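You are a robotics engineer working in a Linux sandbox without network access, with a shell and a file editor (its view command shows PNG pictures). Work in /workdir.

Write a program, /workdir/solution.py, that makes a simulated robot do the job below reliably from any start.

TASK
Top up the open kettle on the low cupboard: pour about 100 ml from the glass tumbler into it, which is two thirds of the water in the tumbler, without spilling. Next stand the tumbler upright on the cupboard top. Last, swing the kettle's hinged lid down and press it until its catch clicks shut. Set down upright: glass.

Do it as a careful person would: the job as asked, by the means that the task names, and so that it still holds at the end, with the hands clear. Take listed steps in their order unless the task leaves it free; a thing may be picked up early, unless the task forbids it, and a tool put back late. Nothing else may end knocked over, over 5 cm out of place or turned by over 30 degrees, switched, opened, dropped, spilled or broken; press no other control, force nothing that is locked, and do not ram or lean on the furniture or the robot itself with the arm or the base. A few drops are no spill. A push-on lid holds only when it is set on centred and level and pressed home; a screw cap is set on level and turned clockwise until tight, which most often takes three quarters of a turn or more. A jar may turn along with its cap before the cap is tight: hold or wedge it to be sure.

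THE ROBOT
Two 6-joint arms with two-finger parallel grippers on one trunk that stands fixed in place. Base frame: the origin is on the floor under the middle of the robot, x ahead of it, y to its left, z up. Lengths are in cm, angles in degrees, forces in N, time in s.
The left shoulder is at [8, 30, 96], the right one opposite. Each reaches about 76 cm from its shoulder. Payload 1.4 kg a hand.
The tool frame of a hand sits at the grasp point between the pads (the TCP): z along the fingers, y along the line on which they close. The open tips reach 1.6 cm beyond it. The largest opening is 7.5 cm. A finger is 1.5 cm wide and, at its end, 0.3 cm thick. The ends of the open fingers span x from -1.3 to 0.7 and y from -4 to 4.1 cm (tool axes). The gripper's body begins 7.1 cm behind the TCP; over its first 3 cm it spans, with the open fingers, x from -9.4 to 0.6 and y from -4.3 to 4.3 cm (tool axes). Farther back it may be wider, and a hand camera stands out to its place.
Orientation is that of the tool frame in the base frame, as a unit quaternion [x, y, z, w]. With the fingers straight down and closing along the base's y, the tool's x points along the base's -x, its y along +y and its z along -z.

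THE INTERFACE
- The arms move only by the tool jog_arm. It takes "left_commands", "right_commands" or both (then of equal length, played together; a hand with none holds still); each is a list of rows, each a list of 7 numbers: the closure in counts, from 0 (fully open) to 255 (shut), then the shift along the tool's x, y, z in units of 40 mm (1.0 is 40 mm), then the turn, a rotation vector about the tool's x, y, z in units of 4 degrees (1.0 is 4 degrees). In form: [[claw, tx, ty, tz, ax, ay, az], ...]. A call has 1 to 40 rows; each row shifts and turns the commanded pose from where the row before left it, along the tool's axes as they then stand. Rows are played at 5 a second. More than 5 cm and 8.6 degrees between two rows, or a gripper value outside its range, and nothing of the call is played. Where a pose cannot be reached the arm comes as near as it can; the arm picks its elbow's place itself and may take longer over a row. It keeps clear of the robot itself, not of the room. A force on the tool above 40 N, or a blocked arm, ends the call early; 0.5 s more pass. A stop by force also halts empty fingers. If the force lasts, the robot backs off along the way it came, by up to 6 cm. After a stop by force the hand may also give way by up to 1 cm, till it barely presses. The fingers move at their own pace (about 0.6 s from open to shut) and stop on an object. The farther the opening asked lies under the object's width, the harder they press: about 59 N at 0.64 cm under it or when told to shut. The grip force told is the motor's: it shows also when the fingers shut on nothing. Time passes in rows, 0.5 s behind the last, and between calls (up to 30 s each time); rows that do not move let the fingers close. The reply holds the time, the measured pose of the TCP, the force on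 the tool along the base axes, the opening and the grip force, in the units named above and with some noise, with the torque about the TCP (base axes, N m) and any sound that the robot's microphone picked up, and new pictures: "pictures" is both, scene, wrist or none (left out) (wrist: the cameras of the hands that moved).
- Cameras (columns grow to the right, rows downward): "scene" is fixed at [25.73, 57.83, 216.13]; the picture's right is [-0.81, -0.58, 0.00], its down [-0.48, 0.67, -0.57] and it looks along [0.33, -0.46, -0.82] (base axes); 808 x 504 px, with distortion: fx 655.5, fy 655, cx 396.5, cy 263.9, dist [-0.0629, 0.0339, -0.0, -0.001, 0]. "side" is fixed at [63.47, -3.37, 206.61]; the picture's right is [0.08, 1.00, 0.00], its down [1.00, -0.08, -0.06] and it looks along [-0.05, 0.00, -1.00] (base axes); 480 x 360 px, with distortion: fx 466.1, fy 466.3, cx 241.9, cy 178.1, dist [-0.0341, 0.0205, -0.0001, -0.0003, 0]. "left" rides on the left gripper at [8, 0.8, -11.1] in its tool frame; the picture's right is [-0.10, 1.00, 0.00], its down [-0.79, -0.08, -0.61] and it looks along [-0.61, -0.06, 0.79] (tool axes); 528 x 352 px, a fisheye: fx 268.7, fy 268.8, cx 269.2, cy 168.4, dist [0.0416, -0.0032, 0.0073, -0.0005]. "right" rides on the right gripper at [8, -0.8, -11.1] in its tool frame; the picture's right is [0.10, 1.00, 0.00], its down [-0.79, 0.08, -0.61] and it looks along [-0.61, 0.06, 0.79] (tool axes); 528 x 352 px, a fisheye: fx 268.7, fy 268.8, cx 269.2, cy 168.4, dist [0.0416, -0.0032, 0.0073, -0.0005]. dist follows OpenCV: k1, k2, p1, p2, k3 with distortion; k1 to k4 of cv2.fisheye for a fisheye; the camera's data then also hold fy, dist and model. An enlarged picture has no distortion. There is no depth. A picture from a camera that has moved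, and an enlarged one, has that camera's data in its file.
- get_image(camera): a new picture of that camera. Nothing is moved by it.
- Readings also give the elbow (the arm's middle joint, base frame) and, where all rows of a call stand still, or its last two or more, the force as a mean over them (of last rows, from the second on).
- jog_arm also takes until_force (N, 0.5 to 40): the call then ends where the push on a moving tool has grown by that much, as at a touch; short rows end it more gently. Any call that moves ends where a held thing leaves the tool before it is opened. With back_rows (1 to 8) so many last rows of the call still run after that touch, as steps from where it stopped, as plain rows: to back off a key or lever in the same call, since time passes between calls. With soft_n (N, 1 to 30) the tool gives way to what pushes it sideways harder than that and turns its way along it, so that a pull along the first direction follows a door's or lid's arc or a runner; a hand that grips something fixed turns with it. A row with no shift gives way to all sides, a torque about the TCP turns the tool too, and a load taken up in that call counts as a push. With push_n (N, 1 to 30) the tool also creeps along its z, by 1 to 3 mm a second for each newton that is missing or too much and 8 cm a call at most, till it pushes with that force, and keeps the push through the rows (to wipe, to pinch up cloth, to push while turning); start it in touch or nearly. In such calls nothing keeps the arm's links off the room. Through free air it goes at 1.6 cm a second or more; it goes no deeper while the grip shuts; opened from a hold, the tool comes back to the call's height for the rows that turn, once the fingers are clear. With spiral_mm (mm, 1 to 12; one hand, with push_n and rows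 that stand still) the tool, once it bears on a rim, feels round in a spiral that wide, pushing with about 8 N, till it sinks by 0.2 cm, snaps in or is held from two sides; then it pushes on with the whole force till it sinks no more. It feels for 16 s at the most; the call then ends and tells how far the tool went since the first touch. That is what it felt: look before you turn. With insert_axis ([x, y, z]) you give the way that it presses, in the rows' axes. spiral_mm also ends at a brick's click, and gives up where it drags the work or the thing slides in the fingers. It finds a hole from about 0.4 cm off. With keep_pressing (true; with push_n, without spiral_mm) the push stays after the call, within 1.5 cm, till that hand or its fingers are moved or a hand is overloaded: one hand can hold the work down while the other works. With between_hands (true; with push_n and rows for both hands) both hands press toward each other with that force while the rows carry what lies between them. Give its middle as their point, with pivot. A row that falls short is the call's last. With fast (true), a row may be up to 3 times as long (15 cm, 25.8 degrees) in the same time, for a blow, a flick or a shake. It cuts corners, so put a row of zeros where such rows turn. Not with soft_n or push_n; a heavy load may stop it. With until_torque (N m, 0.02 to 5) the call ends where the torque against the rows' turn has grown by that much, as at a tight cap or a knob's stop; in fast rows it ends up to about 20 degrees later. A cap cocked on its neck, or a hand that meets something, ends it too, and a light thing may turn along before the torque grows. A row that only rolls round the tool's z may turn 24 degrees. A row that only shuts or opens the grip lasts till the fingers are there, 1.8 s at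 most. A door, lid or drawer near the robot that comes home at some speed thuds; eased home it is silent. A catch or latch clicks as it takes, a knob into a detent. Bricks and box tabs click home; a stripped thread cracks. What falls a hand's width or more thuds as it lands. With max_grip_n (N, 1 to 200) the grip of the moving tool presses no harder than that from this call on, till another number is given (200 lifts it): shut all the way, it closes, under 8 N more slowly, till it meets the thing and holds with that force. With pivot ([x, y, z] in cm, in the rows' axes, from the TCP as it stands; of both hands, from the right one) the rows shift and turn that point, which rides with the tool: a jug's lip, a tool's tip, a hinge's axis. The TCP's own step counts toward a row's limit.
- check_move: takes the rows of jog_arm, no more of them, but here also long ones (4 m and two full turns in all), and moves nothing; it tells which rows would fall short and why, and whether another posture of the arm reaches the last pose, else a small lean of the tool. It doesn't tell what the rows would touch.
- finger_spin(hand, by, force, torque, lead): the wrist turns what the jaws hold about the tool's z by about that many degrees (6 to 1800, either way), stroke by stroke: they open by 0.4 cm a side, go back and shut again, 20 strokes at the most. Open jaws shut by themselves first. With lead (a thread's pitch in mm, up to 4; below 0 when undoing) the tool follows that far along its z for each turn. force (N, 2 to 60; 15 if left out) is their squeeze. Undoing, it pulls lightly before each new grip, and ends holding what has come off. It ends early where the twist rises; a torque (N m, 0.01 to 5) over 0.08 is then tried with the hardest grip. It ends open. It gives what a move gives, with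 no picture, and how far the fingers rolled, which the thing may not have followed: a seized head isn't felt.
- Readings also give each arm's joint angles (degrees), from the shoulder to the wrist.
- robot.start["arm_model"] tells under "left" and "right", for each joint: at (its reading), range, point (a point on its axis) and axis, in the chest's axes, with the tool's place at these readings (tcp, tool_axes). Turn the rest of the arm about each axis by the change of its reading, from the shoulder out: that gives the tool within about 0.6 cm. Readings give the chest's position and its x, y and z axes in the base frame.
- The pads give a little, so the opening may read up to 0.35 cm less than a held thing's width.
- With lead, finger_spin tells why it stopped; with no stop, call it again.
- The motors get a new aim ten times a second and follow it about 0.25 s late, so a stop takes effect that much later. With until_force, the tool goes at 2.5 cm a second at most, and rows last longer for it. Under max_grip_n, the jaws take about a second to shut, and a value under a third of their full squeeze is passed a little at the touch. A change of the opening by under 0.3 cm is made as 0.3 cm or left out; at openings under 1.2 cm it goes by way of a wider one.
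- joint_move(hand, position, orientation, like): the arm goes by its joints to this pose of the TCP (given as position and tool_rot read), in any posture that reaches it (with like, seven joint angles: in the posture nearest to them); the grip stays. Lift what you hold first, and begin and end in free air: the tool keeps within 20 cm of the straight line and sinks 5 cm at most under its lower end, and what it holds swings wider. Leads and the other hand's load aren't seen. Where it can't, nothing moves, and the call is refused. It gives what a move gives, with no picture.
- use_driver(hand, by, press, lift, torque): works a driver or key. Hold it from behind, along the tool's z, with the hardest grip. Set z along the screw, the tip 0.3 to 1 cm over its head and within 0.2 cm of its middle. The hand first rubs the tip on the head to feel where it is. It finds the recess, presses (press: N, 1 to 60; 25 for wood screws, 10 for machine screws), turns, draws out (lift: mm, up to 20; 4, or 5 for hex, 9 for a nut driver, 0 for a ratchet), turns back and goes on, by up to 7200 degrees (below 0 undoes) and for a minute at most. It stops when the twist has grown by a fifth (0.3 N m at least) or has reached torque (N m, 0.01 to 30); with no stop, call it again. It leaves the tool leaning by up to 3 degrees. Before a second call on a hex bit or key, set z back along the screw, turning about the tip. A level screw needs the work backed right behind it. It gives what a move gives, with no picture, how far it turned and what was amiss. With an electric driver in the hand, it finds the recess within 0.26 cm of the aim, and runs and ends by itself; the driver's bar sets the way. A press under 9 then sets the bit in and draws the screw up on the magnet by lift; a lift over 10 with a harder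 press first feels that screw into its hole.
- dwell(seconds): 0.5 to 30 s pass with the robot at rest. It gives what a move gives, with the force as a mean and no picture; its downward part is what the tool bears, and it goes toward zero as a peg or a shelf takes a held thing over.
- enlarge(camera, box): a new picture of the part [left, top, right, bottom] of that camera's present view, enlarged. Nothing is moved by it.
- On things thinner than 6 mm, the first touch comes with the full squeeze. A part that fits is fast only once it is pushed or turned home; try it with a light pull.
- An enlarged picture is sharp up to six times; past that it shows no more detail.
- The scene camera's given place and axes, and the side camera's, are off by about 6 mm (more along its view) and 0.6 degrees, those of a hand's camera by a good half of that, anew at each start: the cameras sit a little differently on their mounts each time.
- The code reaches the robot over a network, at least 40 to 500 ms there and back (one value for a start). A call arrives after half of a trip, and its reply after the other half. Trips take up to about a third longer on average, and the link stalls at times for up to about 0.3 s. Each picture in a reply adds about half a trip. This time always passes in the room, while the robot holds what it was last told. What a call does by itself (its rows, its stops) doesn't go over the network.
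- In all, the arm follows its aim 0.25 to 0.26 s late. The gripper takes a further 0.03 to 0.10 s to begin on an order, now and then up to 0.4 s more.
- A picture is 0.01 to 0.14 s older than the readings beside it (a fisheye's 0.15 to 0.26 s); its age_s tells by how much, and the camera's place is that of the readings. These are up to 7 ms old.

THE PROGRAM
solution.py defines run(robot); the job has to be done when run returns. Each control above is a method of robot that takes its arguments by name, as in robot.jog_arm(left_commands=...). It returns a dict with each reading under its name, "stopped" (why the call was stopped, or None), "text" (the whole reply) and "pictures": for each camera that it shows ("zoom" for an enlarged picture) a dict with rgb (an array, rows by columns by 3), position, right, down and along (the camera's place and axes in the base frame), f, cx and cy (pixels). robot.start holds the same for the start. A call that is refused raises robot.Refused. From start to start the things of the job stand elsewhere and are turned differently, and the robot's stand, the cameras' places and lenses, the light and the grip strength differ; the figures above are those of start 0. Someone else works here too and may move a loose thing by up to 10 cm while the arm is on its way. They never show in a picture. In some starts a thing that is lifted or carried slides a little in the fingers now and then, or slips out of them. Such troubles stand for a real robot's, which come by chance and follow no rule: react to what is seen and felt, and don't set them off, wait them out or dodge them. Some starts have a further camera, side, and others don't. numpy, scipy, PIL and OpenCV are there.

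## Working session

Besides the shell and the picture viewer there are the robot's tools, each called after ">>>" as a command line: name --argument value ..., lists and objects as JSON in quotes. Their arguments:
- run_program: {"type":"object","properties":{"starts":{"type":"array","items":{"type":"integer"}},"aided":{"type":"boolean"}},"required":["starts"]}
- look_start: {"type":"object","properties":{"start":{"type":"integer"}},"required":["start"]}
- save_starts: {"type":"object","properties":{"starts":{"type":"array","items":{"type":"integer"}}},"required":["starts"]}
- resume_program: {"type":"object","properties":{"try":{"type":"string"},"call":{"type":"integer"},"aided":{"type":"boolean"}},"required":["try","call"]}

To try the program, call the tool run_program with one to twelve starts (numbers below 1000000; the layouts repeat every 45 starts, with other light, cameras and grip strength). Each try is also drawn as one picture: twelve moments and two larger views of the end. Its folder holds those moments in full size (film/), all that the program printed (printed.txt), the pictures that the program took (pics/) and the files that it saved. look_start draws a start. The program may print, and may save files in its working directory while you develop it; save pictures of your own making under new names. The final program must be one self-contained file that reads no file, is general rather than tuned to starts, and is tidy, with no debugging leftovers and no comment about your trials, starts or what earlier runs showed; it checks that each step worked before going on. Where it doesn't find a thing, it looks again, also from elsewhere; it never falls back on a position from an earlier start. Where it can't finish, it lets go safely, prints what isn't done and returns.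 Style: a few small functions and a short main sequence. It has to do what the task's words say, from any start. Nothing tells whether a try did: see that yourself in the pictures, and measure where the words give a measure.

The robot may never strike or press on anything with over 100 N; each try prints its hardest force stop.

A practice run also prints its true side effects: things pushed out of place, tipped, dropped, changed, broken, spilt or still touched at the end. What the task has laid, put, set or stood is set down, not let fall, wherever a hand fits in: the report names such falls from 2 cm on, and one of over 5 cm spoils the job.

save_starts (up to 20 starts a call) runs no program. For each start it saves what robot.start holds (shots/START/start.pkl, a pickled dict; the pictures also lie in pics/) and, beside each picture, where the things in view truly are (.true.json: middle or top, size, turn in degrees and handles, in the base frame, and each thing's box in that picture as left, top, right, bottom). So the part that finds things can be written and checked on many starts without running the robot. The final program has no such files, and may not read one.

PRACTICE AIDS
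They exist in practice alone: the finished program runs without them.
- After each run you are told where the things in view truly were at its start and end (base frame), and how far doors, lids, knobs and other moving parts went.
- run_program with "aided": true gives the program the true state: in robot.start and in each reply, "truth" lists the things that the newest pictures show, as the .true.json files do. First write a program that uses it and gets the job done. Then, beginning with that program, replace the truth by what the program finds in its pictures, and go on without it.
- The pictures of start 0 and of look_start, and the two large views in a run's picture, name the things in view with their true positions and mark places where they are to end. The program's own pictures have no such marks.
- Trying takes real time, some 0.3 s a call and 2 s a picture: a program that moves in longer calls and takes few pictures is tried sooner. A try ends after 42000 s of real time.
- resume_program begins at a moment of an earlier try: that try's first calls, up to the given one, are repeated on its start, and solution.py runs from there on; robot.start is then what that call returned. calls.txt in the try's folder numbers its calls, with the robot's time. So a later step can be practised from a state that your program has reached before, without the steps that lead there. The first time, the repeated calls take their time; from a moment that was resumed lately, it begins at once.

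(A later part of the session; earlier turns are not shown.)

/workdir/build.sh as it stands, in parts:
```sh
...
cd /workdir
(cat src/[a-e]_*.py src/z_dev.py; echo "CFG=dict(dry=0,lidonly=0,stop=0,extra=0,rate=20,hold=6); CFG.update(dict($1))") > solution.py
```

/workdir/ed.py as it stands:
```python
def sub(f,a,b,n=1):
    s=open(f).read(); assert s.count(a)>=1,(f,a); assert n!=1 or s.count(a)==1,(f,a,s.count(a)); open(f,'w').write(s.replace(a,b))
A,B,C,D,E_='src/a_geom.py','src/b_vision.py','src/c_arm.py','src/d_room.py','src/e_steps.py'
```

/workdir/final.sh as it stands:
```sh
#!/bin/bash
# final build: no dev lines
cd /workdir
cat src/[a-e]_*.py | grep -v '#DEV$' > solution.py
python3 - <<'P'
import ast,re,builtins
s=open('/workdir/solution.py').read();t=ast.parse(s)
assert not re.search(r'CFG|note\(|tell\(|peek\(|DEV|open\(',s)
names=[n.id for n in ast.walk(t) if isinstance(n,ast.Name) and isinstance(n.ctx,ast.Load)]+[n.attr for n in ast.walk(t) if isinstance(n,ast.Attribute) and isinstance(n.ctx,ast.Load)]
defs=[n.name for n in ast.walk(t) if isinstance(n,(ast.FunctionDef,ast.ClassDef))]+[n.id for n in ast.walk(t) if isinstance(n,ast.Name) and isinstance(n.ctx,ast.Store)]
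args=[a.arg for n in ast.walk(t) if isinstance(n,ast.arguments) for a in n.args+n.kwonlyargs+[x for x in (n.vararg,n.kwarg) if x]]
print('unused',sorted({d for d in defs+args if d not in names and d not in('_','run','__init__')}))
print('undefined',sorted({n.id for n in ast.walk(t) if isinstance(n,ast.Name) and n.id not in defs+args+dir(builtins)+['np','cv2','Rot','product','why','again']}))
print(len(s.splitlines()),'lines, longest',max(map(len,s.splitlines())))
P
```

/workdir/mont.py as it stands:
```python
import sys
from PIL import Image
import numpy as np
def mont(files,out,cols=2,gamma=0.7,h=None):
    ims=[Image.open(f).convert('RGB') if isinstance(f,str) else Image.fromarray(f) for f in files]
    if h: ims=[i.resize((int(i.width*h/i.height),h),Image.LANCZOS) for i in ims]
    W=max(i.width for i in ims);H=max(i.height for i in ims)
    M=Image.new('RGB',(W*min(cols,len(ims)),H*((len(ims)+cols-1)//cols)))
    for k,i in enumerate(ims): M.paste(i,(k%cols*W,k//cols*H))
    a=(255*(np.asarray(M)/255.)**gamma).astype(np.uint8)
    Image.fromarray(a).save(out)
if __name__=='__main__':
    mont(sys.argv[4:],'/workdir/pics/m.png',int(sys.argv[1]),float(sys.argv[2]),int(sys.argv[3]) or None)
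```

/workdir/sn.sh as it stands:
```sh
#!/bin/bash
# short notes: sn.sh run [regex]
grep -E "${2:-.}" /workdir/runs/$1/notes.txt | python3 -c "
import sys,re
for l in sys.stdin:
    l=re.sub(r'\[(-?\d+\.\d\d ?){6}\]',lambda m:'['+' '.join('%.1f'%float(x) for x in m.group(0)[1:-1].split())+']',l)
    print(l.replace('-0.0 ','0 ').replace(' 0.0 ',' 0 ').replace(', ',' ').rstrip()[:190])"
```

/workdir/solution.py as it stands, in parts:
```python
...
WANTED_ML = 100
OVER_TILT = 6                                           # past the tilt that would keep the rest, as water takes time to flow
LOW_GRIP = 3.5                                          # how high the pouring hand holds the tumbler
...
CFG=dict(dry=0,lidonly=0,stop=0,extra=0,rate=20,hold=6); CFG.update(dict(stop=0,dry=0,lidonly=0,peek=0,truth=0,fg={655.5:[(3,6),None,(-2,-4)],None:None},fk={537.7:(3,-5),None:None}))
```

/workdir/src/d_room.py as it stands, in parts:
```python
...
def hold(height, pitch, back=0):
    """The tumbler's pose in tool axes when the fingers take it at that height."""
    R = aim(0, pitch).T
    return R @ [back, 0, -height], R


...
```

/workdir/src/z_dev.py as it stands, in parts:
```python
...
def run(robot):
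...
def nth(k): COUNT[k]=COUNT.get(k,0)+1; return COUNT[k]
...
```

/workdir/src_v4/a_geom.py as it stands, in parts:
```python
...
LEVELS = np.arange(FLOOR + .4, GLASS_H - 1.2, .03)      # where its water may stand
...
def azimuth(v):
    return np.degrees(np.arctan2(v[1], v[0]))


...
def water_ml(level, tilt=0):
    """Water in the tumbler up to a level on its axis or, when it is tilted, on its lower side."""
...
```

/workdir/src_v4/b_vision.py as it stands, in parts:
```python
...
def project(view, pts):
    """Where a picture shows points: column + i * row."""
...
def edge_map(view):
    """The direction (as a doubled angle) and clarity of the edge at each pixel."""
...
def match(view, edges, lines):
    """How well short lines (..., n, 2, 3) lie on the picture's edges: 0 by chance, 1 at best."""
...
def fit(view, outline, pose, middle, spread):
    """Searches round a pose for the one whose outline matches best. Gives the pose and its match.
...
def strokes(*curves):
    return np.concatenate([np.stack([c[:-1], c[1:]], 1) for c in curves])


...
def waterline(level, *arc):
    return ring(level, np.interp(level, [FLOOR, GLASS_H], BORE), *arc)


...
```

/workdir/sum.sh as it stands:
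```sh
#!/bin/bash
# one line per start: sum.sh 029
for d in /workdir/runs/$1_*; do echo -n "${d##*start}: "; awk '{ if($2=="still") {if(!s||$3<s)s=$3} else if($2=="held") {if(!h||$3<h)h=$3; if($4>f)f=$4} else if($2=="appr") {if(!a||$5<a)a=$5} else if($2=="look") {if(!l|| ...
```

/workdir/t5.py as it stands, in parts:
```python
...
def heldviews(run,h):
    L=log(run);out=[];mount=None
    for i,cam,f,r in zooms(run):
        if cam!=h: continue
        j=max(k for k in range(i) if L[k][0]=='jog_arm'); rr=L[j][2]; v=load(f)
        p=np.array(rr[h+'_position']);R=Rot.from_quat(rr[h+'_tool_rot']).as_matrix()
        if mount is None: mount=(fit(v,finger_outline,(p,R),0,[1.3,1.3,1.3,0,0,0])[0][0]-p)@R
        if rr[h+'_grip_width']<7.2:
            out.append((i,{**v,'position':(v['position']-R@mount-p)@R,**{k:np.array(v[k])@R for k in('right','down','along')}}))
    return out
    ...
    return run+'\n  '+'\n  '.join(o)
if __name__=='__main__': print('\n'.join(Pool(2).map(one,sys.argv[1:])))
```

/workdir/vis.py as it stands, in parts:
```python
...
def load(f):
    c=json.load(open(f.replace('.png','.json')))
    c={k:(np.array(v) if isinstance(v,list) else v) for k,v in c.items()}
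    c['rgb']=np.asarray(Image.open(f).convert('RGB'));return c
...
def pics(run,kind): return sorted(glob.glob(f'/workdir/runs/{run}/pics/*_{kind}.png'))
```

>>> run_program --starts '[5,10,34,65]' --aided true

```text
start 5: the program ran to its end; ended at 351 s after 159 calls; force stops 0; side effects: none; picture: runs/030_start5/film.png
truly, at the start (base frame, cm): brush glass middle [64.7, 12.4, 85.0], turned 136.0 degrees; kettle middle [67.0, -6.9, 89.8], turned 90.0 degrees; low cupboard top top [74.8, -5.0, 80.0], turned -90.0 degrees; kettle lid middle [66.9, -4.7, 105.6], turned to 81.9 degrees (shut 0.0, open 82.0); kettle base middle [78.0, -30.2, 81.1], turned -90.0 degrees
truly, at the end (base frame, cm): brush glass middle [60.7, 11.7, 85.0], turned 126.0 degrees; kettle middle [67.0, -6.9, 89.8], turned 90.0 degrees; low cupboard top top [74.8, -5.0, 80.0], turned -90.0 degrees; kettle lid middle [67.0, -9.7, 99.9], turned to -0.0 degrees (shut 0.0, open 82.0)
truly, parts that move: kettle lid turns from 0 (shut) to 82 (open) degrees: 81.9 at the start, -0 to 81.9 on the way, -0 at the end; kettle switch turns from 0 (shut) to 14 (open) degrees: -0 at the start, -0 to -0 on the way, 0 at the end; soap pump slides from 0 (shut) to 13 (open) mm: -0 at the start, -0 to -0 on the way, -0 at the end; left low cupboard door turns from 0 (shut) to 108 (open) degrees: 0 at the start, 0 to 0 on the way, 0 at the end
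Drawing back, as the tumbler is no longer in front of the hand
Drawing back, as the tumbler is no longer in front of the hand
Drawing back, as the tumbler has slid in the fingers
Poured about 111 ml of 156 ml; the tumbler stands.
The lid has clicked shut.

start 10: the program ran to its end; ended at 226 s after 107 calls; force stops 0; side effects: none; picture: runs/030_start10/film.png
truly, at the start (base frame, cm): brush glass middle [65.7, 20.1, 85.0], turned 172.0 degrees; kettle middle [62.0, -1.9, 89.8], turned 90.0 degrees; kettle lid middle [61.9, 0.3, 105.6], turned to 81.9 degrees (shut 0.0, open 82.0); kettle base middle [73.0, -25.2, 81.1], turned -90.0 degrees; kettle switch middle [71.7, 0.5, 82.2], turned to -0.0 degrees (shut 0.0, open 14.0); egg middle [79.0, 10.4, 82.8], turned -165.0 degrees; egg bowl middle [78.5, 8.0, 83.4], turned 0.0 degrees
truly, at the end (base frame, cm): brush glass middle [55.0, 14.9, 85.0], turned 174.0 degrees; kettle middle [62.0, -1.9, 89.8], turned 90.0 degrees; kettle lid middle [61.9, -4.7, 99.9], turned to -0.0 degrees (shut 0.0, open 82.0); kettle base middle [73.0, -25.2, 81.1], turned -90.0 degrees
truly, parts that move: kettle lid turns from 0 (shut) to 82 (open) degrees: 81.9 at the start, -0 to 81.9 on the way, -0 at the end; kettle switch turns from 0 (shut) to 14 (open) degrees: -0 at the start, -0 to -0 on the way, 0 at the end; soap pump slides from 0 (shut) to 13 (open) mm: -0 at the start, -0 to -0 on the way, -0 at the end; left low cupboard door turns from 0 (shut) to 108 (open) degrees: 0 at the start, 0 to 0 on the way, 0 at the end
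Poured about 98 ml of 156 ml; the tumbler stands.
Drawing back, as the kettle is no longer in front of the hand
The lid has clicked shut.

start 34: the program ran to its end; ended at 256 s after 95 calls; force stops 0; side effects: none; picture: runs/030_start34/film.png
truly, at the start (base frame, cm): brush glass middle [55.6, 22.5, 85.0], turned -61.0 degrees; kettle middle [62.0, -6.9, 89.8], turned 90.0 degrees; low cupboard top top [69.8, -5.0, 80.0], turned -90.0 degrees; kettle lid middle [61.9, -4.7, 105.6], turned to 81.9 degrees (shut 0.0, open 82.0); kettle base middle [73.0, -30.2, 81.1], turned -90.0 degrees; kettle switch middle [71.7, -4.5, 82.2], turned to -0.0 degrees (shut 0.0, open 14.0)
truly, at the end (base frame, cm): brush glass middle [54.6, 11.6, 85.0], turned -74.0 degrees; kettle middle [62.0, -6.9, 89.8], turned 90.0 degrees; low cupboard top top [69.8, -5.0, 80.0], turned -90.0 degrees; kettle lid middle [61.9, -9.7, 99.9], turned to -0.0 degrees (shut 0.0, open 82.0); kettle base middle [73.0, -30.2, 81.1], turned -90.0 degrees
truly, parts that move: kettle lid turns from 0 (shut) to 82 (open) degrees: 81.9 at the start, -0 to 81.9 on the way, -0 at the end; kettle switch turns from 0 (shut) to 14 (open) degrees: -0 at the start, -0 to -0 on the way, 0 at the end; soap pump slides from 0 (shut) to 13 (open) mm: -0 at the start, -0 to -0 on the way, -0 at the end; left low cupboard door turns from 0 (shut) to 108 (open) degrees: 0 at the start, 0 to 0 on the way, 0 at the end
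Poured about 100 ml of 156 ml; the tumbler stands.
The lid has clicked shut.

start 65: the program ran to its end; ended at 220 s after 103 calls; force stops 0; side effects: none; picture: runs/030_start65/film.png
truly, at the start (base frame, cm): brush glass middle [72.0, 15.5, 85.0], turned -62.0 degrees; kettle middle [71.2, -11.1, 89.8], turned 93.0 degrees; low cupboard top top [79.8, -10.0, 80.0], turned -90.0 degrees; kettle lid middle [71.0, -8.9, 105.6], turned to 81.9 degrees (shut 0.0, open 82.0); kettle base middle [83.0, -35.2, 81.1], turned -90.0 degrees
truly, at the end (base frame, cm): brush glass middle [64.1, 8.2, 85.0], turned -74.0 degrees; kettle middle [71.2, -11.1, 89.8], turned 93.0 degrees; low cupboard top top [79.8, -10.0, 80.0], turned -90.0 degrees; kettle lid middle [71.3, -13.9, 99.9], turned to -0.0 degrees (shut 0.0, open 82.0)
truly, parts that move: kettle lid turns from 0 (shut) to 82 (open) degrees: 81.9 at the start, -0 to 81.9 on the way, -0 at the end; kettle switch turns from 0 (shut) to 14 (open) degrees: -0 at the start, -0 to -0 on the way, 0 at the end; soap pump slides from 0 (shut) to 13 (open) mm: -0 at the start, -0 to -0 on the way, -0 at the end; left low cupboard door turns from 0 (shut) to 108 (open) degrees: 0 at the start, 0 to 0 on the way, 0 at the end
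Poured about 106 ml of 156 ml; the tumbler stands.
The lid has clicked shut.
```

```bash
cd /workdir && ./sum.sh 030 | cut -c1-110; ./sn.sh 030_start5 "held|AGAIN|over|down|open" | cut -c1-180 | sed -n '5,30p'
```

```text
10: still 0.13 held 0.44 felt  look 0.15 appr 1.95 end [1.96] 7.24 press14  [84 AGAIN the kettle is no longer 
34: still 0.41 held 0.44 felt  look 0.25 appr 2.60 end [1.96] 9.41 press14 
5: still 0.10 held 0.16 felt 3.66 look 0.20 appr 2.36 end [1.55] 2.05 press14  [16 AGAIN the tumbler is no lon
65: still 0.20 held 0.47 felt  look 0.38 appr 1.95 end [2.30] 2.88 press10  [52 unsettled [0.26 0.26 0.49 0.45
48 down l t 88.80 miss [0.6 -0.1 0.1 -0.5 -1.4 -0.2] trim [0.0 0 0.0 0 0.0 0.0] est [58.50 10.80 86.27] 1.42 true [59.0 11.2 85.0] 1 w 6.66
49 open l t 90.80 miss [0.3 -0.1 0 -0.2 -0.6 -0.1] trim [0.0 0 0.0 0 0.0 0.0] p [59.06 10.74 86.91] true [59.1 11.2 85.0] 0
58 AGAIN the tumbler is no longer in front of the hand
59 open r t 112.00 miss [0 0 0.1 0.2 0.1 0.1] trim [0.3 0.4 0.4 0.4 -1.0 -0.1] p [41.13 3.76 92.93] true [59.1 11.2 85.0] 0
81 held 0.23 3.66 [4.44 -0.71 0.89] [0.00 -5.61 -1.38]
81 AGAIN the tumbler has slid in the fingers
83 held 0.16 0.00 [-0.04 0.14 -0.50] [0.05 2.28 0.00]
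85 over r t 175.20 miss [0 -0.1 -0.3 -0.2 0.2 0.1] trim [0.1 -0.1 -0.3 -0.2 0.1 -0.3] est [58.60 12.12 88.60] 0.32 true [58.2 11.6 85.2] 4 w 6.68
86 down r t 178.70 miss [0 -0.2 -1.4 -1.0 1.2 0.2] trim [0.1 -0.1 -0.3 -0.2 0.1 -0.3] est [58.64 12.18 88.27] 1.58 true [58.3 11.6 85.2] 4 w 6.68
87 open r t 181.40 miss [0.0 -0.2 -1.6 -1.0 1.4 0.0] trim [0.1 -0.1 -0.3 -0.2 0.1 -0.3] p [58.09 12.60 91.45] true [58.7 11.6 85.0] 0
114 held 0.35 0.00 [0.01 -0.04 -0.71] [0.00 -2.17 -0.02]
117 held 0.33 -0.49 [-0.22 0.05 0.27] [-0.01 -4.69 0.25]
120 held 0.31 0.00 [-0.06 -0.05 0.04] [-0.03 -0.15 0.26]
123 held 0.33 0.00 [0.03 0.03 -0.05] [-0.02 0.30 0.11]
128 held 0.32 0.00 [0.04 0.01 0.04] [0.03 -0.15 -0.21]
130 held 0.35 0.00 [-0.05 -0.02 -0.01] [-0.00 0.47 -0.01]
132 over r t 286.80 miss [0.1 0 0 0 -0.1 0.0] trim [0.1 0 -0.4 -0.3 0.3 0.0] est [59.82 12.38 88.39] 0.10 true [60.8 11.9 86.3] 1 w 6.32
133 down r t 290.40 miss [0.2 0.1 0 0.2 -0.4 -0.1] trim [0.1 0 -0.4 -0.3 0.3 0.0] est [59.65 12.36 86.89] 0.45 true [60.7 11.8 85.0] 0 w 6.32
134 open r t 293.10 miss [0.3 0 -0.1 0.1 -0.4 -0.1] trim [0.1 0 -0.4 -0.3 0.3 0.0] p [60.12 12.68 85.17] true [60.8 11.8 85.0] 0
```

```bash
cd /workdir && ./final.sh && rm -rf src_v5 && cp -r src src_v5 && grep -n "#\|\"\"\"" solution.py | sed 's/^\([0-9]*\): */\1 /' | awk '{ if (match($0,/#.*|""".*/)) print substr($0,RSTART) }' | cut -c1-150 | sed -n '18,200p'; sed -n '/^def top_up/,/^# ----.*lid/p;/^def run/,$p' solution.py
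```

```text
unused []
undefined []
857 lines, longest 144
"""Least distance of points (..., n, 3) from the kettle."""
"""Least distance of points (..., n, 3) from the cupboard and its door handles."""
"""For tool poses: the arm's three pitch joints, their axis, and the reach (cm) that it has to spare."""
# ---------------------------------------------------------------- seeing
"""Where a picture shows points: column + i * row."""
"""The direction (as a doubled angle) and clarity of the edge at each pixel."""
"""How well short lines (..., n, 2, 3) lie on the picture's edges: 0 by chance, 1 at best."""
"""Searches round a pose for the one whose outline matches best. Gives the pose and its match.
"""
"""The two sides of a cone between (z, radius) low and high, as seen from the eye."""
"""The top, the doors and their handles, from the middle of the top's front edge."""
"""For each of the LEVELS, how well a picture of the upright tumbler shows a waterline there."""
"""An enlarged picture of a box in the room, or None where the camera's view does not hold it."""
# ---------------------------------------------------------------- moving
"""One arm, moved to tool poses in the room. Its command leads the goal by as much as it gives way."""
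# of the wrist, elbow and shoulder, N m / rad
# downward force on the tool, N
# the tumbler's pose in tool axes
# the opening that went with it
# where it is to be stood down
# the skew that holds there
# turns the tool's axes as read into its true ones
# where its camera sees the TCP, in tool axes
# what the lead has proved to lack
"""The command under which the arm rests at p, R with its load and an extra one. lift turns each joint up."""
"""Steps through the commands, five a second."""
"""Goes smoothly by way of the stops. A load is carried a little high and let down at the end, so friction helps bear it."""
"""Sets the command anew where the free hand is, as a move that fell short leaves it unknown."""
"""Trims the lead until the arm reads its goal, unless the hand does not follow."""
"""The tool pose that has the tumbler upright, so high over its place."""
"""The hand camera's picture, with the camera placed where it truly sits on the hand."""
"""Corrects the tool's axes by how an upright thing leans in this hand's picture; gives the thing's corrected pose."""
# ---------------------------------------------------------------- the room
"""Where the kettle, the tumbler and the cupboard's front edge are."""
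# of the scene camera
# of the waterline, summed over the pictures since the last pour
# the camera that last found each thing
"""Looks closely for a thing near a pose; gives its pose and its match, and the picture."""
"""Looks where a thing last stood, then all over the cupboard with one camera after the other."""
"""Finds the kettle exactly, with the camera of the hand that is to work on it."""
"""Tells whether the lid stands open or lies on the kettle."""
"""Adds what a picture of the upright tumbler shows of its water."""
"""Tells whether the scene camera shows a thing more clearly somewhere else, as a hand may hide part of it."""
"""Takes an error out of all that the scene camera has shown."""
# ---------------------------------------------------------------- planning
"""For each tool pose, the least of its clearance and its spare reach."""
"""The stops on the way to a pose, drawing back toward the robot as far as is needed to get round the kettle."""
"""The tool pose that puts the held tumbler at a pose."""
"""The tumbler's pose in tool axes when the fingers take it at that height."""
"""How high the fingers go in, so that the camera under them clears the top."""
"""The roomiest way to take the tumbler at a spot: its rating, its direction and the hand's pitch going in."""
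"""The place by the front edge that suits both hands best, and the left hand's direction there."""
"""The arm's place, moved away from the edge as far as the hand has room."""
"""The tool pose for a tilt. way: the tumbler's side that pours, the direction, the lip's place over the opening."""
"""The tool pose that has the fingertips beside the lid's knob, so far off its outer face."""
# ---------------------------------------------------------------- handling the tumbler
"""Looks at the tumbler from nearer and nearer until the fingers are lined up; gives its pose and the hand's pitch."""
"""Grips the tumbler, low and level or from above."""
"""Checks that the tumbler is in the fingers and finds how it sits there. As it tapers, a slide widens the grip."""
"""Stands the tumbler at the arm's place, lets go and draws the hand back."""
"""Opens the hand, backs it straight off and brings it to rest."""
"""After a mishap: brings the hand to rest, standing the tumbler down first if it holds it."""
# ---------------------------------------------------------------- pouring
"""Brings the tumbler to the kettle's opening, tilted but not yet pouring; gives the way to pour."""
"""Tips the tumbler briskly, so that the water leaves its lip cleanly, and rights it when just so much is left."""
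"""Pours, after handing the tumbler over where need be, until it stands again with the right amount left."""
# ---------------------------------------------------------------- the lid
"""Looks at the kettle from close by, then swings the lid down with the shut fingers if it stands open."""
"""Presses down and lets up, harder each time, until the catch clicks; then lifts the fingers off."""
def top_up(left, right, room):
    """Pours, after handing the tumbler over where need be, until it stands again with the right amount left."""
    full = keep = None
    for _ in range(9):
        room.find_kettle()
        room.find_glass()
        if full and water_ml(room.level) < keep + 12:
            print(f"Poured about {full - water_ml(room.level):.0f} ml of {full:.0f} ml; the tumbler stands.")
            return
        here, there = (best_approach(right, room, at, True)[0] for at in (room.glass, handover_spot(left, right, room)[0]))
        arm = right if here > min(there - .8, 1.6) else left
        try:
            take(arm, room, low=arm is right)
            if arm is right:
                tilt = min(tilt_keeping(water_ml(room.level)) - 12, 36)
                way = line_up(right, room, tilt)
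                full = full or water_ml(room.level)
                keep = np.clip(full - (WANTED_ML + full * 2 / 3) / 2, 35, 70)
                pour(right, room, way, tilt, keep)
                right.place = further_in(right, room)
            else:
                spot, az = handover_spot(left, right, room)
                left.place = np.r_[spot[:2], left.place[0][2]], rot(UP, az)
            put_down(arm, room, lift=2 * (arm is left))
        except Stuck as why:
            withdraw(arm, room, why)
    raise Stuck("the tumbler could not be emptied far enough")


# ---------------------------------------------------------------- the lid
def run(robot):
    left, right = Arm(robot, "left"), Arm(robot, "right")
    room = Room(robot, left)
    left_to_do = "pouring, standing the tumbler down and shutting the lid"
    try:
        for arm in (right, left):
            arm.move(arm.rest)
        room.find_front()
        top_up(left, right, room)
        left_to_do = "shutting the lid"
        shut_lid((right, left), room)
    except Stuck as why:
        print(f"Not done: {left_to_do}, as {why}.")
```

```bash
cd /workdir && ./final.sh && python3 -c "import solution; print('ok')" && md5sum solution.py
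```

```text
unused []
undefined []
857 lines, longest 144
ok
69db86732244d62894dd772da69498fc  solution.py
```

>>> run_program --starts '[35,36,37,38,39,40,41,42,43,44]'

```text
start 35: the program ran to its end; ended at 225 s after 102 calls; force stops 0; side effects: none; picture: runs/031_start35/film.png
truly, at the start (base frame, cm): brush glass middle [60.0, 14.0, 85.0], turned -91.0 degrees; kettle middle [57.9, -8.4, 89.8], turned 180.0 degrees; low cupboard top top [69.8, -5.0, 80.0], turned -90.0 degrees; kettle lid middle [55.7, -8.4, 105.6], turned to 81.9 degrees (shut 0.0, open 82.0); kettle switch middle [55.5, 1.3, 82.2], turned to -0.0 degrees (shut 0.0, open 14.0); kettle base middle [73.0, -30.2, 81.1], turned -90.0 degrees
truly, at the end (base frame, cm): brush glass middle [54.7, 12.9, 85.0], turned -108.0 degrees; kettle middle [57.8, -8.4, 89.8], turned 179.0 degrees; low cupboard top top [69.8, -5.0, 80.0], turned -90.0 degrees; kettle lid middle [60.6, -8.5, 99.9], turned to -0.0 degrees (shut 0.0, open 82.0); kettle switch middle [55.5, 1.3, 82.2], turned to 0.0 degrees (shut 0.0, open 14.0); kettle base middle [73.0, -30.2, 81.1], turned -90.0 degrees
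truly, parts that move: kettle lid turns from 0 (shut) to 82 (open) degrees: 81.9 at the start, -0 to 81.9 on the way, -0 at the end; kettle switch turns from 0 (shut) to 14 (open) degrees: -0 at the start, -0 to -0 on the way, 0 at the end; soap pump slides from 0 (shut) to 13 (open) mm: -0 at the start, -0 to -0 on the way, -0 at the end; left low cupboard door turns from 0 (shut) to 108 (open) degrees: 0 at the start, 0 to 0 on the way, 0 at the end
Poured about 95 ml of 156 ml; the tumbler stands.
The lid has clicked shut.

start 36: the program ran to its end; ended at 243 s after 94 calls; force stops 0; side effects: none; picture: runs/031_start36/film.png
truly, at the start (base frame, cm): brush glass middle [64.9, 28.4, 85.0], turned -150.0 degrees; kettle middle [72.0, -1.9, 89.8], turned 90.0 degrees; low cupboard top top [79.8, 0.0, 80.0], turned -90.0 degrees; kettle lid middle [71.9, 0.3, 105.6], turned to 81.9 degrees (shut 0.0, open 82.0); kettle base middle [83.0, -25.2, 81.1], turned -90.0 degrees
truly, at the end (base frame, cm): brush glass middle [64.4, 13.0, 85.0], turned -164.0 degrees; kettle middle [72.0, -1.9, 89.8], turned 90.0 degrees; low cupboard top top [79.8, 0.0, 80.0], turned -90.0 degrees; kettle lid middle [72.0, -4.7, 99.9], turned to -0.0 degrees (shut 0.0, open 82.0)
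truly, parts that move: kettle lid turns from 0 (shut) to 82 (open) degrees: 81.9 at the start, -0 to 81.9 on the way, -0 at the end; kettle switch turns from 0 (shut) to 14 (open) degrees: -0 at the start, -0 to -0 on the way, 0 at the end; soap pump slides from 0 (shut) to 13 (open) mm: -0 at the start, -0 to -0 on the way, -0 at the end; left low cupboard door turns from 0 (shut) to 108 (open) degrees: 0 at the start, 0 to 0 on the way, 0 at the end
Poured about 109 ml of 157 ml; the tumbler stands.
The lid has clicked shut.

start 37: the program ran to its end; ended at 262 s after 102 calls; force stops 0; side effects: none; picture: runs/031_start37/film.png
truly, at the start (base frame, cm): brush glass middle [71.0, 20.0, 85.0], turned -101.0 degrees; kettle middle [67.0, -6.9, 89.8], turned 90.0 degrees; kettle lid middle [66.9, -4.7, 105.6], turned to 81.9 degrees (shut 0.0, open 82.0); kettle base middle [78.0, -30.2, 81.1], turned -90.0 degrees
truly, at the end (base frame, cm): brush glass middle [59.7, 10.1, 85.0], turned -112.0 degrees; kettle middle [67.0, -6.9, 89.8], turned 90.0 degrees; low cupboard top top [74.8, -5.0, 80.0], turned -90.0 degrees; kettle lid middle [66.9, -9.7, 99.9], turned to -0.0 degrees (shut 0.0, open 82.0)
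truly, parts that move: kettle lid turns from 0 (shut) to 82 (open) degrees: 81.9 at the start, -0 to 81.9 on the way, -0 at the end; soap pump slides from 0 (shut) to 13 (open) mm: -0 at the start, -0 to -0 on the way, -0 at the end; kettle switch turns from 0 (shut) to 14 (open) degrees: -0 at the start, -0 to -0 on the way, 0 at the end; left low cupboard door turns from 0 (shut) to 108 (open) degrees: 0 at the start, 0 to 0 on the way, 0 at the end
Poured about 111 ml of 156 ml; the tumbler stands.
The lid has clicked shut.

start 38: the program ran to its end; ended at 213 s after 94 calls; force stops 0; side effects: none; picture: runs/031_start38/film.png
truly, at the start (base frame, cm): brush glass middle [58.7, 25.0, 85.0], turned 37.0 degrees; kettle middle [62.0, -1.9, 89.8], turned 90.0 degrees; low cupboard top top [69.8, 0.0, 80.0], turned -90.0 degrees; kettle lid middle [61.9, 0.3, 105.6], turned to 81.9 degrees (shut 0.0, open 82.0); kettle base middle [73.0, -25.2, 81.1], turned -90.0 degrees; kettle switch middle [71.7, 0.5, 82.2], turned to -0.0 degrees (shut 0.0, open 14.0); egg middle [79.0, 10.4, 82.8], turned -165.0 degrees; egg bowl middle [78.5, 8.0, 83.4], turned 0.0 degrees
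truly, at the end (base frame, cm): brush glass middle [55.3, 14.7, 85.0], turned 25.0 degrees; kettle middle [62.0, -1.9, 89.8], turned 90.0 degrees; low cupboard top top [69.8, 0.0, 80.0], turned -90.0 degrees; kettle lid middle [61.9, -4.7, 99.9], turned to -0.0 degrees (shut 0.0, open 82.0); kettle base middle [73.0, -25.2, 81.1], turned -90.0 degrees
truly, parts that move: kettle lid turns from 0 (shut) to 82 (open) degrees: 81.9 at the start, -0 to 81.9 on the way, -0 at the end; kettle switch turns from 0 (shut) to 14 (open) degrees: -0 at the start, -0 to -0 on the way, 0 at the end; soap pump slides from 0 (shut) to 13 (open) mm: -0 at the start, -0 to -0 on the way, -0 at the end; left low cupboard door turns from 0 (shut) to 108 (open) degrees: 0 at the start, 0 to 0 on the way, 0 at the end
Poured about 105 ml of 155 ml; the tumbler stands.
The lid has clicked shut.

start 39: the program ran to its end; ended at 178 s after 70 calls; force stops 0; side effects: none; picture: runs/031_start39/film.png
truly, at the start (base frame, cm): brush glass middle [58.2, 20.3, 85.0], turned 157.0 degrees; kettle middle [65.3, -7.0, 89.8], turned 82.0 degrees; low cupboard top top [74.8, -5.0, 80.0], turned -90.0 degrees; kettle lid middle [65.6, -4.8, 105.6], turned to 81.9 degrees (shut 0.0, open 82.0); kettle base middle [78.0, -30.2, 81.1], turned -90.0 degrees; kettle switch middle [75.2, -5.9, 82.2], turned to -0.0 degrees (shut 0.0, open 14.0)
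truly, at the end (base frame, cm): brush glass middle [58.5, 20.5, 85.0], turned 157.0 degrees; kettle middle [65.3, -7.0, 89.8], turned 82.0 degrees; low cupboard top top [74.8, -5.0, 80.0], turned -90.0 degrees; kettle lid middle [64.9, -9.8, 99.9], turned to -0.0 degrees (shut 0.0, open 82.0)
truly, parts that move: kettle lid turns from 0 (shut) to 82 (open) degrees: 81.9 at the start, -0 to 81.9 on the way, -0 at the end; kettle switch turns from 0 (shut) to 14 (open) degrees: -0 at the start, -0 to -0 on the way, 0 at the end; left low cupboard door turns from 0 (shut) to 108 (open) degrees: 0 at the start, 0 to 0 on the way, 0 at the end; soap pump slides from 0 (shut) to 13 (open) mm: -0 at the start, -0 to -0 on the way, -0 at the end
Poured about 100 ml of 156 ml; the tumbler stands.
The lid has clicked shut.

start 40: the program ran to its end; ended at 237 s after 93 calls; force stops 0; side effects: none; picture: runs/031_start40/film.png
truly, at the start (base frame, cm): brush glass middle [65.7, 17.4, 85.0], turned -177.0 degrees; kettle middle [62.0, -1.9, 89.8], turned 90.0 degrees; low cupboard top top [69.8, 0.0, 80.0], turned -90.0 degrees; kettle lid middle [61.9, 0.3, 105.6], turned to 81.9 degrees (shut 0.0, open 82.0); kettle base middle [73.0, -25.2, 81.1], turned -90.0 degrees; kettle switch middle [71.7, 0.5, 82.2], turned to -0.0 degrees (shut 0.0, open 14.0); egg middle [79.0, 10.4, 82.8], turned -165.0 degrees; egg bowl middle [78.5, 8.0, 83.4], turned 0.0 degrees
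truly, at the end (base frame, cm): brush glass middle [54.1, 16.9, 85.0], turned -165.0 degrees; kettle middle [62.0, -1.9, 89.8], turned 90.0 degrees; low cupboard top top [69.8, 0.0, 80.0], turned -90.0 degrees; kettle lid middle [61.9, -4.7, 99.9], turned to -0.0 degrees (shut 0.0, open 82.0); kettle base middle [73.0, -25.2, 81.1], turned -90.0 degrees
truly, parts that move: kettle lid turns from 0 (shut) to 82 (open) degrees: 81.9 at the start, -0 to 81.9 on the way, -0 at the end; kettle switch turns from 0 (shut) to 14 (open) degrees: -0 at the start, -0 to -0 on the way, 0 at the end; soap pump slides from 0 (shut) to 13 (open) mm: -0 at the start, -0 to -0 on the way, -0 at the end; left low cupboard door turns from 0 (shut) to 108 (open) degrees: 0 at the start, 0 to 0 on the way, 0 at the end
Poured about 112 ml of 155 ml; the tumbler stands.
The lid has clicked shut.

start 41: the program ran to its end; ended at 242 s after 99 calls; force stops 0; side effects: none; picture: runs/031_start41/film.png
truly, at the start (base frame, cm): brush glass middle [75.2, 17.6, 85.0], turned 161.0 degrees; kettle middle [67.0, -6.9, 89.8], turned 90.0 degrees; low cupboard top top [74.8, -5.0, 80.0], turned -90.0 degrees; kettle lid middle [66.9, -4.7, 105.6], turned to 81.9 degrees (shut 0.0, open 82.0); kettle base middle [78.0, -30.2, 81.1], turned -90.0 degrees
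truly, at the end (base frame, cm): brush glass middle [59.8, 11.2, 85.0], turned 153.0 degrees; kettle middle [67.0, -6.9, 89.8], turned 90.0 degrees; low cupboard top top [74.8, -5.0, 80.0], turned -90.0 degrees; kettle lid middle [66.9, -9.7, 99.9], turned to -0.0 degrees (shut 0.0, open 82.0)
truly, parts that move: kettle lid turns from 0 (shut) to 82 (open) degrees: 81.9 at the start, -0 to 81.9 on the way, -0 at the end; soap pump slides from 0 (shut) to 13 (open) mm: -0 at the start, -0 to -0 on the way, -0 at the end; kettle switch turns from 0 (shut) to 14 (open) degrees: -0 at the start, -0 to -0 on the way, 0 at the end; left low cupboard door turns from 0 (shut) to 108 (open) degrees: 0 at the start, 0 to 0 on the way, 0 at the end
Poured about 114 ml of 156 ml; the tumbler stands.
The lid has clicked shut.

start 42: the program ran to its end; ended at 235 s after 93 calls; force stops 0; side effects: none; picture: runs/031_start42/film.png
truly, at the start (base frame, cm): brush glass middle [56.7, 23.1, 85.0], turned 17.0 degrees; kettle middle [62.0, -1.9, 89.8], turned 90.0 degrees; low cupboard top top [69.8, 0.0, 80.0], turned -90.0 degrees; kettle lid middle [61.9, 0.3, 105.6], turned to 81.9 degrees (shut 0.0, open 82.0); kettle base middle [73.0, -25.2, 81.1], turned -90.0 degrees; kettle switch middle [71.7, 0.5, 82.2], turned to -0.0 degrees (shut 0.0, open 14.0); egg middle [79.0, 10.4, 82.8], turned -165.0 degrees; egg bowl middle [78.5, 8.0, 83.4], turned 0.0 degrees
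truly, at the end (base frame, cm): brush glass middle [55.4, 16.5, 85.0], turned 15.0 degrees; kettle middle [62.0, -1.9, 89.8], turned 90.0 degrees; low cupboard top top [69.8, 0.0, 80.0], turned -90.0 degrees; kettle lid middle [61.9, -4.7, 99.9], turned to -0.0 degrees (shut 0.0, open 82.0); kettle base middle [73.0, -25.2, 81.1], turned -90.0 degrees
truly, parts that move: kettle lid turns from 0 (shut) to 82 (open) degrees: 81.9 at the start, -0 to 81.9 on the way, -0 at the end; kettle switch turns from 0 (shut) to 14 (open) degrees: -0 at the start, -0 to -0 on the way, 0 at the end; soap pump slides from 0 (shut) to 13 (open) mm: -0 at the start, -0 to -0 on the way, -0 at the end; left low cupboard door turns from 0 (shut) to 108 (open) degrees: 0 at the start, 0 to 0 on the way, 0 at the end
Poured about 116 ml of 155 ml; the tumbler stands.
The lid has clicked shut.

start 43: the program ran to its end; ended at 216 s after 93 calls; force stops 0; side effects: none; picture: runs/031_start43/film.png
truly, at the start (base frame, cm): brush glass middle [61.3, 22.7, 85.0], turned -32.0 degrees; kettle middle [65.4, -7.9, 89.8], turned -92.0 degrees; low cupboard top top [74.8, -5.0, 80.0], turned -90.0 degrees; kettle lid middle [65.3, -10.1, 105.6], turned to 81.9 degrees (shut 0.0, open 82.0); kettle switch middle [55.6, -10.0, 82.2], turned to -0.0 degrees (shut 0.0, open 14.0); kettle base middle [78.0, -30.2, 81.1], turned -90.0 degrees
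truly, at the end (base frame, cm): brush glass middle [60.4, 10.3, 85.0], turned -41.0 degrees; kettle middle [65.4, -7.9, 89.8], turned -92.0 degrees; low cupboard top top [74.8, -5.0, 80.0], turned -90.0 degrees; kettle lid middle [65.5, -5.1, 99.9], turned to -0.0 degrees (shut 0.0, open 82.0); kettle switch middle [55.6, -10.0, 82.2], turned to 0.0 degrees (shut 0.0, open 14.0)
truly, parts that move: kettle lid turns from 0 (shut) to 82 (open) degrees: 81.9 at the start, -0 to 81.9 on the way, -0 at the end; kettle switch turns from 0 (shut) to 14 (open) degrees: -0 at the start, -0 to -0 on the way, 0 at the end; soap pump slides from 0 (shut) to 13 (open) mm: -0 at the start, -0 to -0 on the way, -0 at the end; left low cupboard door turns from 0 (shut) to 108 (open) degrees: 0 at the start, 0 to 0 on the way, 0 at the end
Poured about 109 ml of 156 ml; the tumbler stands.
The lid has clicked shut.

start 44: the program ran to its end; ended at 162 s after 70 calls; force stops 0; side effects: none; picture: runs/031_start44/film.png
truly, at the start (base frame, cm): brush glass middle [53.2, 20.8, 85.0], turned 12.0 degrees; kettle middle [57.0, -3.9, 89.8], turned 100.0 degrees; low cupboard top top [69.8, -5.0, 80.0], turned -90.0 degrees; kettle lid middle [56.6, -1.8, 105.6], turned to 81.9 degrees (shut 0.0, open 82.0); kettle base middle [73.0, -30.2, 81.1], turned -90.0 degrees; kettle switch middle [66.1, 0.1, 82.2], turned to -0.0 degrees (shut 0.0, open 14.0)
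truly, at the end (base frame, cm): brush glass middle [54.6, 20.6, 85.0], turned 24.0 degrees; kettle middle [57.0, -3.9, 89.8], turned 100.0 degrees; low cupboard top top [69.8, -5.0, 80.0], turned -90.0 degrees; kettle lid middle [57.4, -6.7, 99.9], turned to -0.0 degrees (shut 0.0, open 82.0); kettle base middle [73.0, -30.2, 81.1], turned -90.0 degrees
truly, parts that move: kettle lid turns from 0 (shut) to 82 (open) degrees: 81.9 at the start, -0 to 81.9 on the way, -0 at the end; kettle switch turns from 0 (shut) to 14 (open) degrees: -0 at the start, -0 to -0 on the way, 0 at the end; left low cupboard door turns from 0 (shut) to 108 (open) degrees: 0 at the start, 0 to 0 on the way, 0 at the end; soap pump slides from 0 (shut) to 13 (open) mm: -0 at the start, -0 to -0 on the way, -0 at the end
Poured about 96 ml of 159 ml; the tumbler stands.
The lid has clicked shut.
```

```bash
cd /workdir; cat > t11.py <<'P'
from t5 import *
from mont import mont
def one(run):
    V=[load(f) for f in pics(run,'zoom')]
    V=[v for v in V if v['position'][2]<140]
    v=V[-1]
    # tool pose from the camera's nominal mount
    Cb=np.array([v['right'],v['down'],v['along']]).T
    full=np.array([[.10,1,0],[-.79,.08,-.61],[-.61,.06,.79]]).T
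    ray=lambda u:u/np.linalg.norm(u)
    a=ray(full@[(270-269.2)/268.7,(180-168.4)/268.8,1]);r=ray(full[:,0]-a*(a@full[:,0]));Ct=np.array([r,np.cross(a,r),a]).T
    R=Cb@Ct.T;p=np.array(v['position'])-R@[8,-.8,-11.1];h=hold(3.5,0,.2)
    g,s=fit(v,glass_outline,(p+R@h[0],R@h[1]),3,[1.8,1.8,2,5,10,0])
    im=cv2.resize((255*(v['rgb']/255.)**.6).astype(np.uint8),None,fx=1,fy=1)
    lv=lambda ml:np.interp(ml,[water_ml(l) for l in LEVELS],LEVELS)
    toward=azimuth((v['position']-g[0])@g[1])
    for share,col in((.57,(0,90,255)),(2/3,(0,220,0)),(.77,(255,40,0))):
        for a0 in(-70,-6,58):
            q=project(v,g[0]+waterline(lv(156*(1-share)),toward+a0,12)@g[1].T)
            cv2.line(im,(int(q[0].real),int(q[0].imag)),(int(q[-1].real),int(q[-1].imag)),col,2)
    c=project(v,g[0]+2.6*g[1][:,2]);w=int(im.shape[0]*.44)
    cr=cv2.getRectSubPix(im,(w,w),(c.real,c.imag))[::-1,::-1].copy()
    cv2.putText(cr,run.split('start')[1],(8,30),0,1,(255,255,0),2)
    e=cv2.GaussianBlur(edge_map(v),(0,0),1)
    near=match(v,e,g[0]+np.array([strokes(waterline(l,toward-60,120)) for l in LEVELS])@g[1].T)
    return cr,'%s fit %.2f near-line %.2f -> %.0f%%'%(run[-2:],s,LEVELS[np.argmax(near)],100-water_ml(LEVELS[np.argmax(near)])/1.56)
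if __name__=='__main__':
    o=Pool(2).map(one,sys.argv[1:]);print('\n'.join(x[1] for x in o));mont([x[0] for x in o],'pics/m.png',5,1,300)
P
python3 t11.py $(cd runs; ls -d 031_*)
```

```text
35 fit 0.54 near-line 3.09 -> 64%
36 fit 0.42 near-line 3.12 -> 63%
37 fit 0.46 near-line 2.76 -> 69%
38 fit 0.49 near-line 2.76 -> 69%
39 fit 0.40 near-line 3.00 -> 65%
40 fit 0.54 near-line 2.49 -> 74%
41 fit 0.49 near-line 2.61 -> 72%
42 fit 0.48 near-line 2.52 -> 74%
43 fit 0.38 near-line 2.73 -> 70%
44 fit 0.56 near-line 3.09 -> 64%
```

View /workdir/pics/m.png

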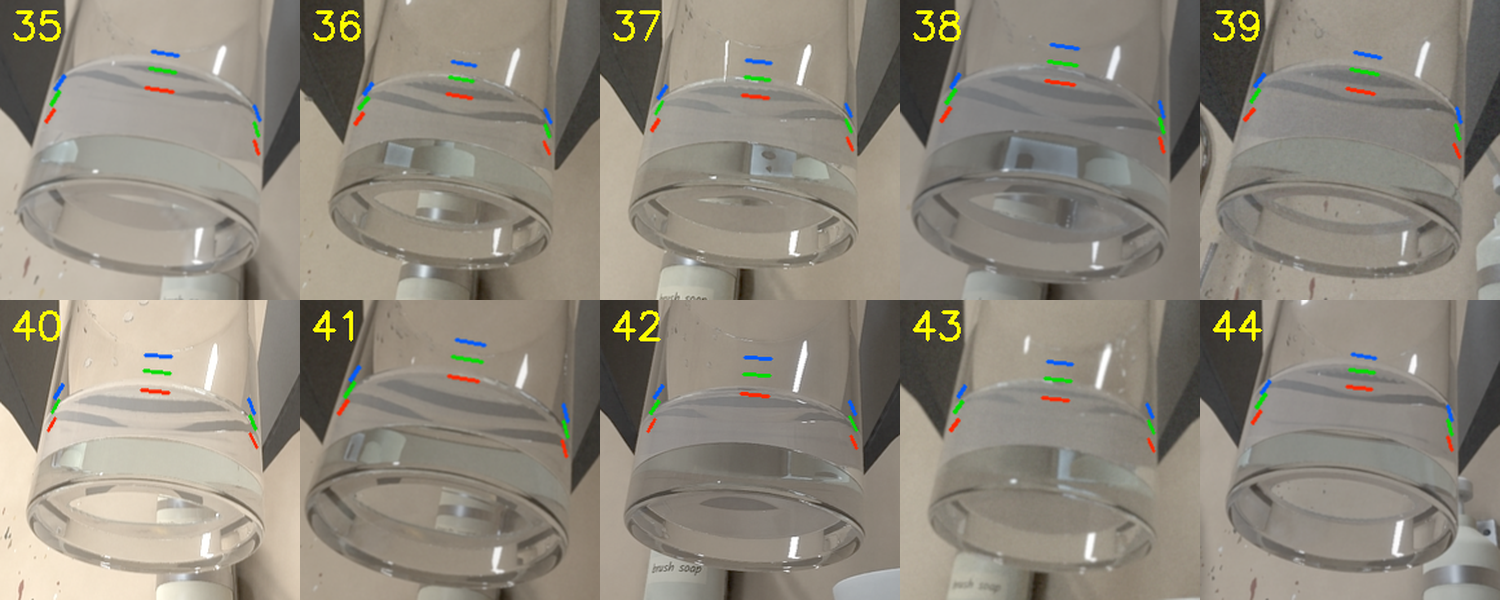

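```bash
cd /workdir && cp solution.py final_v5.py && python3 - <<'P'
import sys; sys.path.insert(0,'/workdir')
from ed import *
sub(A,'OVER_TILT = 6                                           #','OVER_TILT = 5.5                                         #')
open('src/z_dev.py','a').write('''_pour=pour
def pour(arm,room,way,start,keep):
    return _pour(arm,room,way,start,keep+CFG.get('short',0)*(nth('pour')==1))
''')
P
./build.sh "stop=1,dry=0,lidonly=0,peek=0,truth=0,short=20" && python3 -c "import solution"
```

```text
(no output)
```

>>> run_program --starts '[39,44,4]' --aided true

```text
start 39: the program ran to its end; ended at 304 s after 127 calls; force stops 0; side effects: none; picture: runs/032_start39/film.png
truly, at the start (base frame, cm): brush glass middle [58.2, 20.3, 85.0], turned 157.0 degrees; kettle middle [65.3, -7.0, 89.8], turned 82.0 degrees; low cupboard top top [74.8, -5.0, 80.0], turned -90.0 degrees; kettle lid middle [65.6, -4.8, 105.6], turned to 81.9 degrees (shut 0.0, open 82.0); kettle base middle [78.0, -30.2, 81.1], turned -90.0 degrees; kettle switch middle [75.2, -5.9, 82.2], turned to -0.0 degrees (shut 0.0, open 14.0)
truly, at the end (base frame, cm): brush glass middle [60.2, 11.7, 85.0], turned 150.0 degrees; kettle middle [65.3, -7.0, 89.8], turned 82.0 degrees; low cupboard top top [74.8, -5.0, 80.0], turned -90.0 degrees; kettle lid middle [65.6, -4.8, 105.6], turned to 81.9 degrees (shut 0.0, open 82.0)
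truly, parts that move: kettle lid turns from 0 (shut) to 82 (open) degrees: 81.9 at the start, 81.9 to 81.9 on the way, 81.9 at the end; kettle switch turns from 0 (shut) to 14 (open) degrees: -0 at the start, -0 to -0 on the way, 0 at the end; soap pump slides from 0 (shut) to 13 (open) mm: -0 at the start, -0 to -0 on the way, -0 at the end; left low cupboard door turns from 0 (shut) to 108 (open) degrees: 0 at the start, 0 to 0 on the way, 0 at the end
Poured about 108 ml of 156 ml; the tumbler stands.

start 44: the program ran to its end; ended at 275 s after 121 calls; force stops 0; side effects: none; picture: runs/032_start44/film.png
truly, at the start (base frame, cm): brush glass middle [53.2, 20.8, 85.0], turned 12.0 degrees; kettle middle [57.0, -3.9, 89.8], turned 100.0 degrees; low cupboard top top [69.8, -5.0, 80.0], turned -90.0 degrees; kettle lid middle [56.6, -1.8, 105.6], turned to 81.9 degrees (shut 0.0, open 82.0); kettle base middle [73.0, -30.2, 81.1], turned -90.0 degrees; kettle switch middle [66.1, 0.1, 82.2], turned to -0.0 degrees (shut 0.0, open 14.0)
truly, at the end (base frame, cm): brush glass middle [53.5, 17.1, 85.0], turned 9.0 degrees; kettle middle [57.0, -3.9, 89.8], turned 100.0 degrees; low cupboard top top [69.8, -5.0, 80.0], turned -90.0 degrees; kettle lid middle [56.6, -1.8, 105.6], turned to 81.9 degrees (shut 0.0, open 82.0); kettle base middle [73.0, -30.2, 81.1], turned -90.0 degrees
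truly, parts that move: kettle lid turns from 0 (shut) to 82 (open) degrees: 81.9 at the start, 81.9 to 81.9 on the way, 81.9 at the end; kettle switch turns from 0 (shut) to 14 (open) degrees: -0 at the start, -0 to -0 on the way, 0 at the end; left low cupboard door turns from 0 (shut) to 108 (open) degrees: 0 at the start, 0 to 0 on the way, 0 at the end; soap pump slides from 0 (shut) to 13 (open) mm: -0 at the start, -0 to -0 on the way, -0 at the end
Poured about 103 ml of 160 ml; the tumbler stands.

start 4: the program ran to its end; ended at 239 s after 98 calls; force stops 0; side effects: none; picture: runs/032_start4/film.png
truly, at the start (base frame, cm): brush glass middle [53.4, 10.8, 85.0], turned -174.0 degrees; kettle middle [60.4, -8.7, 89.8], turned 83.0 degrees; low cupboard top top [69.8, -10.0, 80.0], turned -90.0 degrees; kettle lid middle [60.6, -6.5, 105.6], turned to 81.9 degrees (shut 0.0, open 82.0); kettle base middle [73.0, -35.2, 81.1], turned -90.0 degrees; kettle switch middle [70.3, -7.6, 82.2], turned to -0.0 degrees (shut 0.0, open 14.0)
truly, at the end (base frame, cm): brush glass middle [54.5, 9.9, 85.0], turned -169.0 degrees; kettle middle [60.4, -8.7, 89.8], turned 83.0 degrees; low cupboard top top [69.8, -10.0, 80.0], turned -90.0 degrees; kettle lid middle [60.6, -6.5, 105.6], turned to 81.9 degrees (shut 0.0, open 82.0); kettle base middle [73.0, -35.2, 81.1], turned -90.0 degrees
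truly, parts that move: kettle lid turns from 0 (shut) to 82 (open) degrees: 81.9 at the start, 81.9 to 81.9 on the way, 81.9 at the end; kettle switch turns from 0 (shut) to 14 (open) degrees: -0 at the start, -0 to -0 on the way, 0 at the end; left low cupboard door turns from 0 (shut) to 108 (open) degrees: 0 at the start, 0 to 0 on the way, 0 at the end; soap pump slides from 0 (shut) to 13 (open) mm: -0 at the start, -0 to -0 on the way, -0 at the end
Poured about 107 ml of 156 ml; the tumbler stands.
```

```bash
cd /workdir && grep -h "poured\|rating" runs/032_*/notes.txt | cut -d' ' -f2-4 | tr '\n' ';'; echo; ./final.sh && diff final_v5.py solution.py; python3 -c "import solution" && md5sum solution.py
```

```text
rating 1.84 2.40;poured 84.32 of;rating 1.07 2.40;poured 80.91 of;rating 2.42 2.40;poured 107.96 of;rating 2.43 2.40;poured 75.82 of;rating 2.38 2.40;poured 107.19 of;rating 2.16 2.42;poured 72.57 of;rating 1.30 2.42;poured 72.57 of;rating 2.44 2.42;poured 103.26 of;
unused []
undefined []
857 lines, longest 144
21c21
< OVER_TILT = 6                                           # past the tilt that would keep the rest, as water takes time to flow
---
> OVER_TILT = 5.5                                         # past the tilt that would keep the rest, as water takes time to flow
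903d533db246343f9e4fc98efb8a7ca4  solution.py
```

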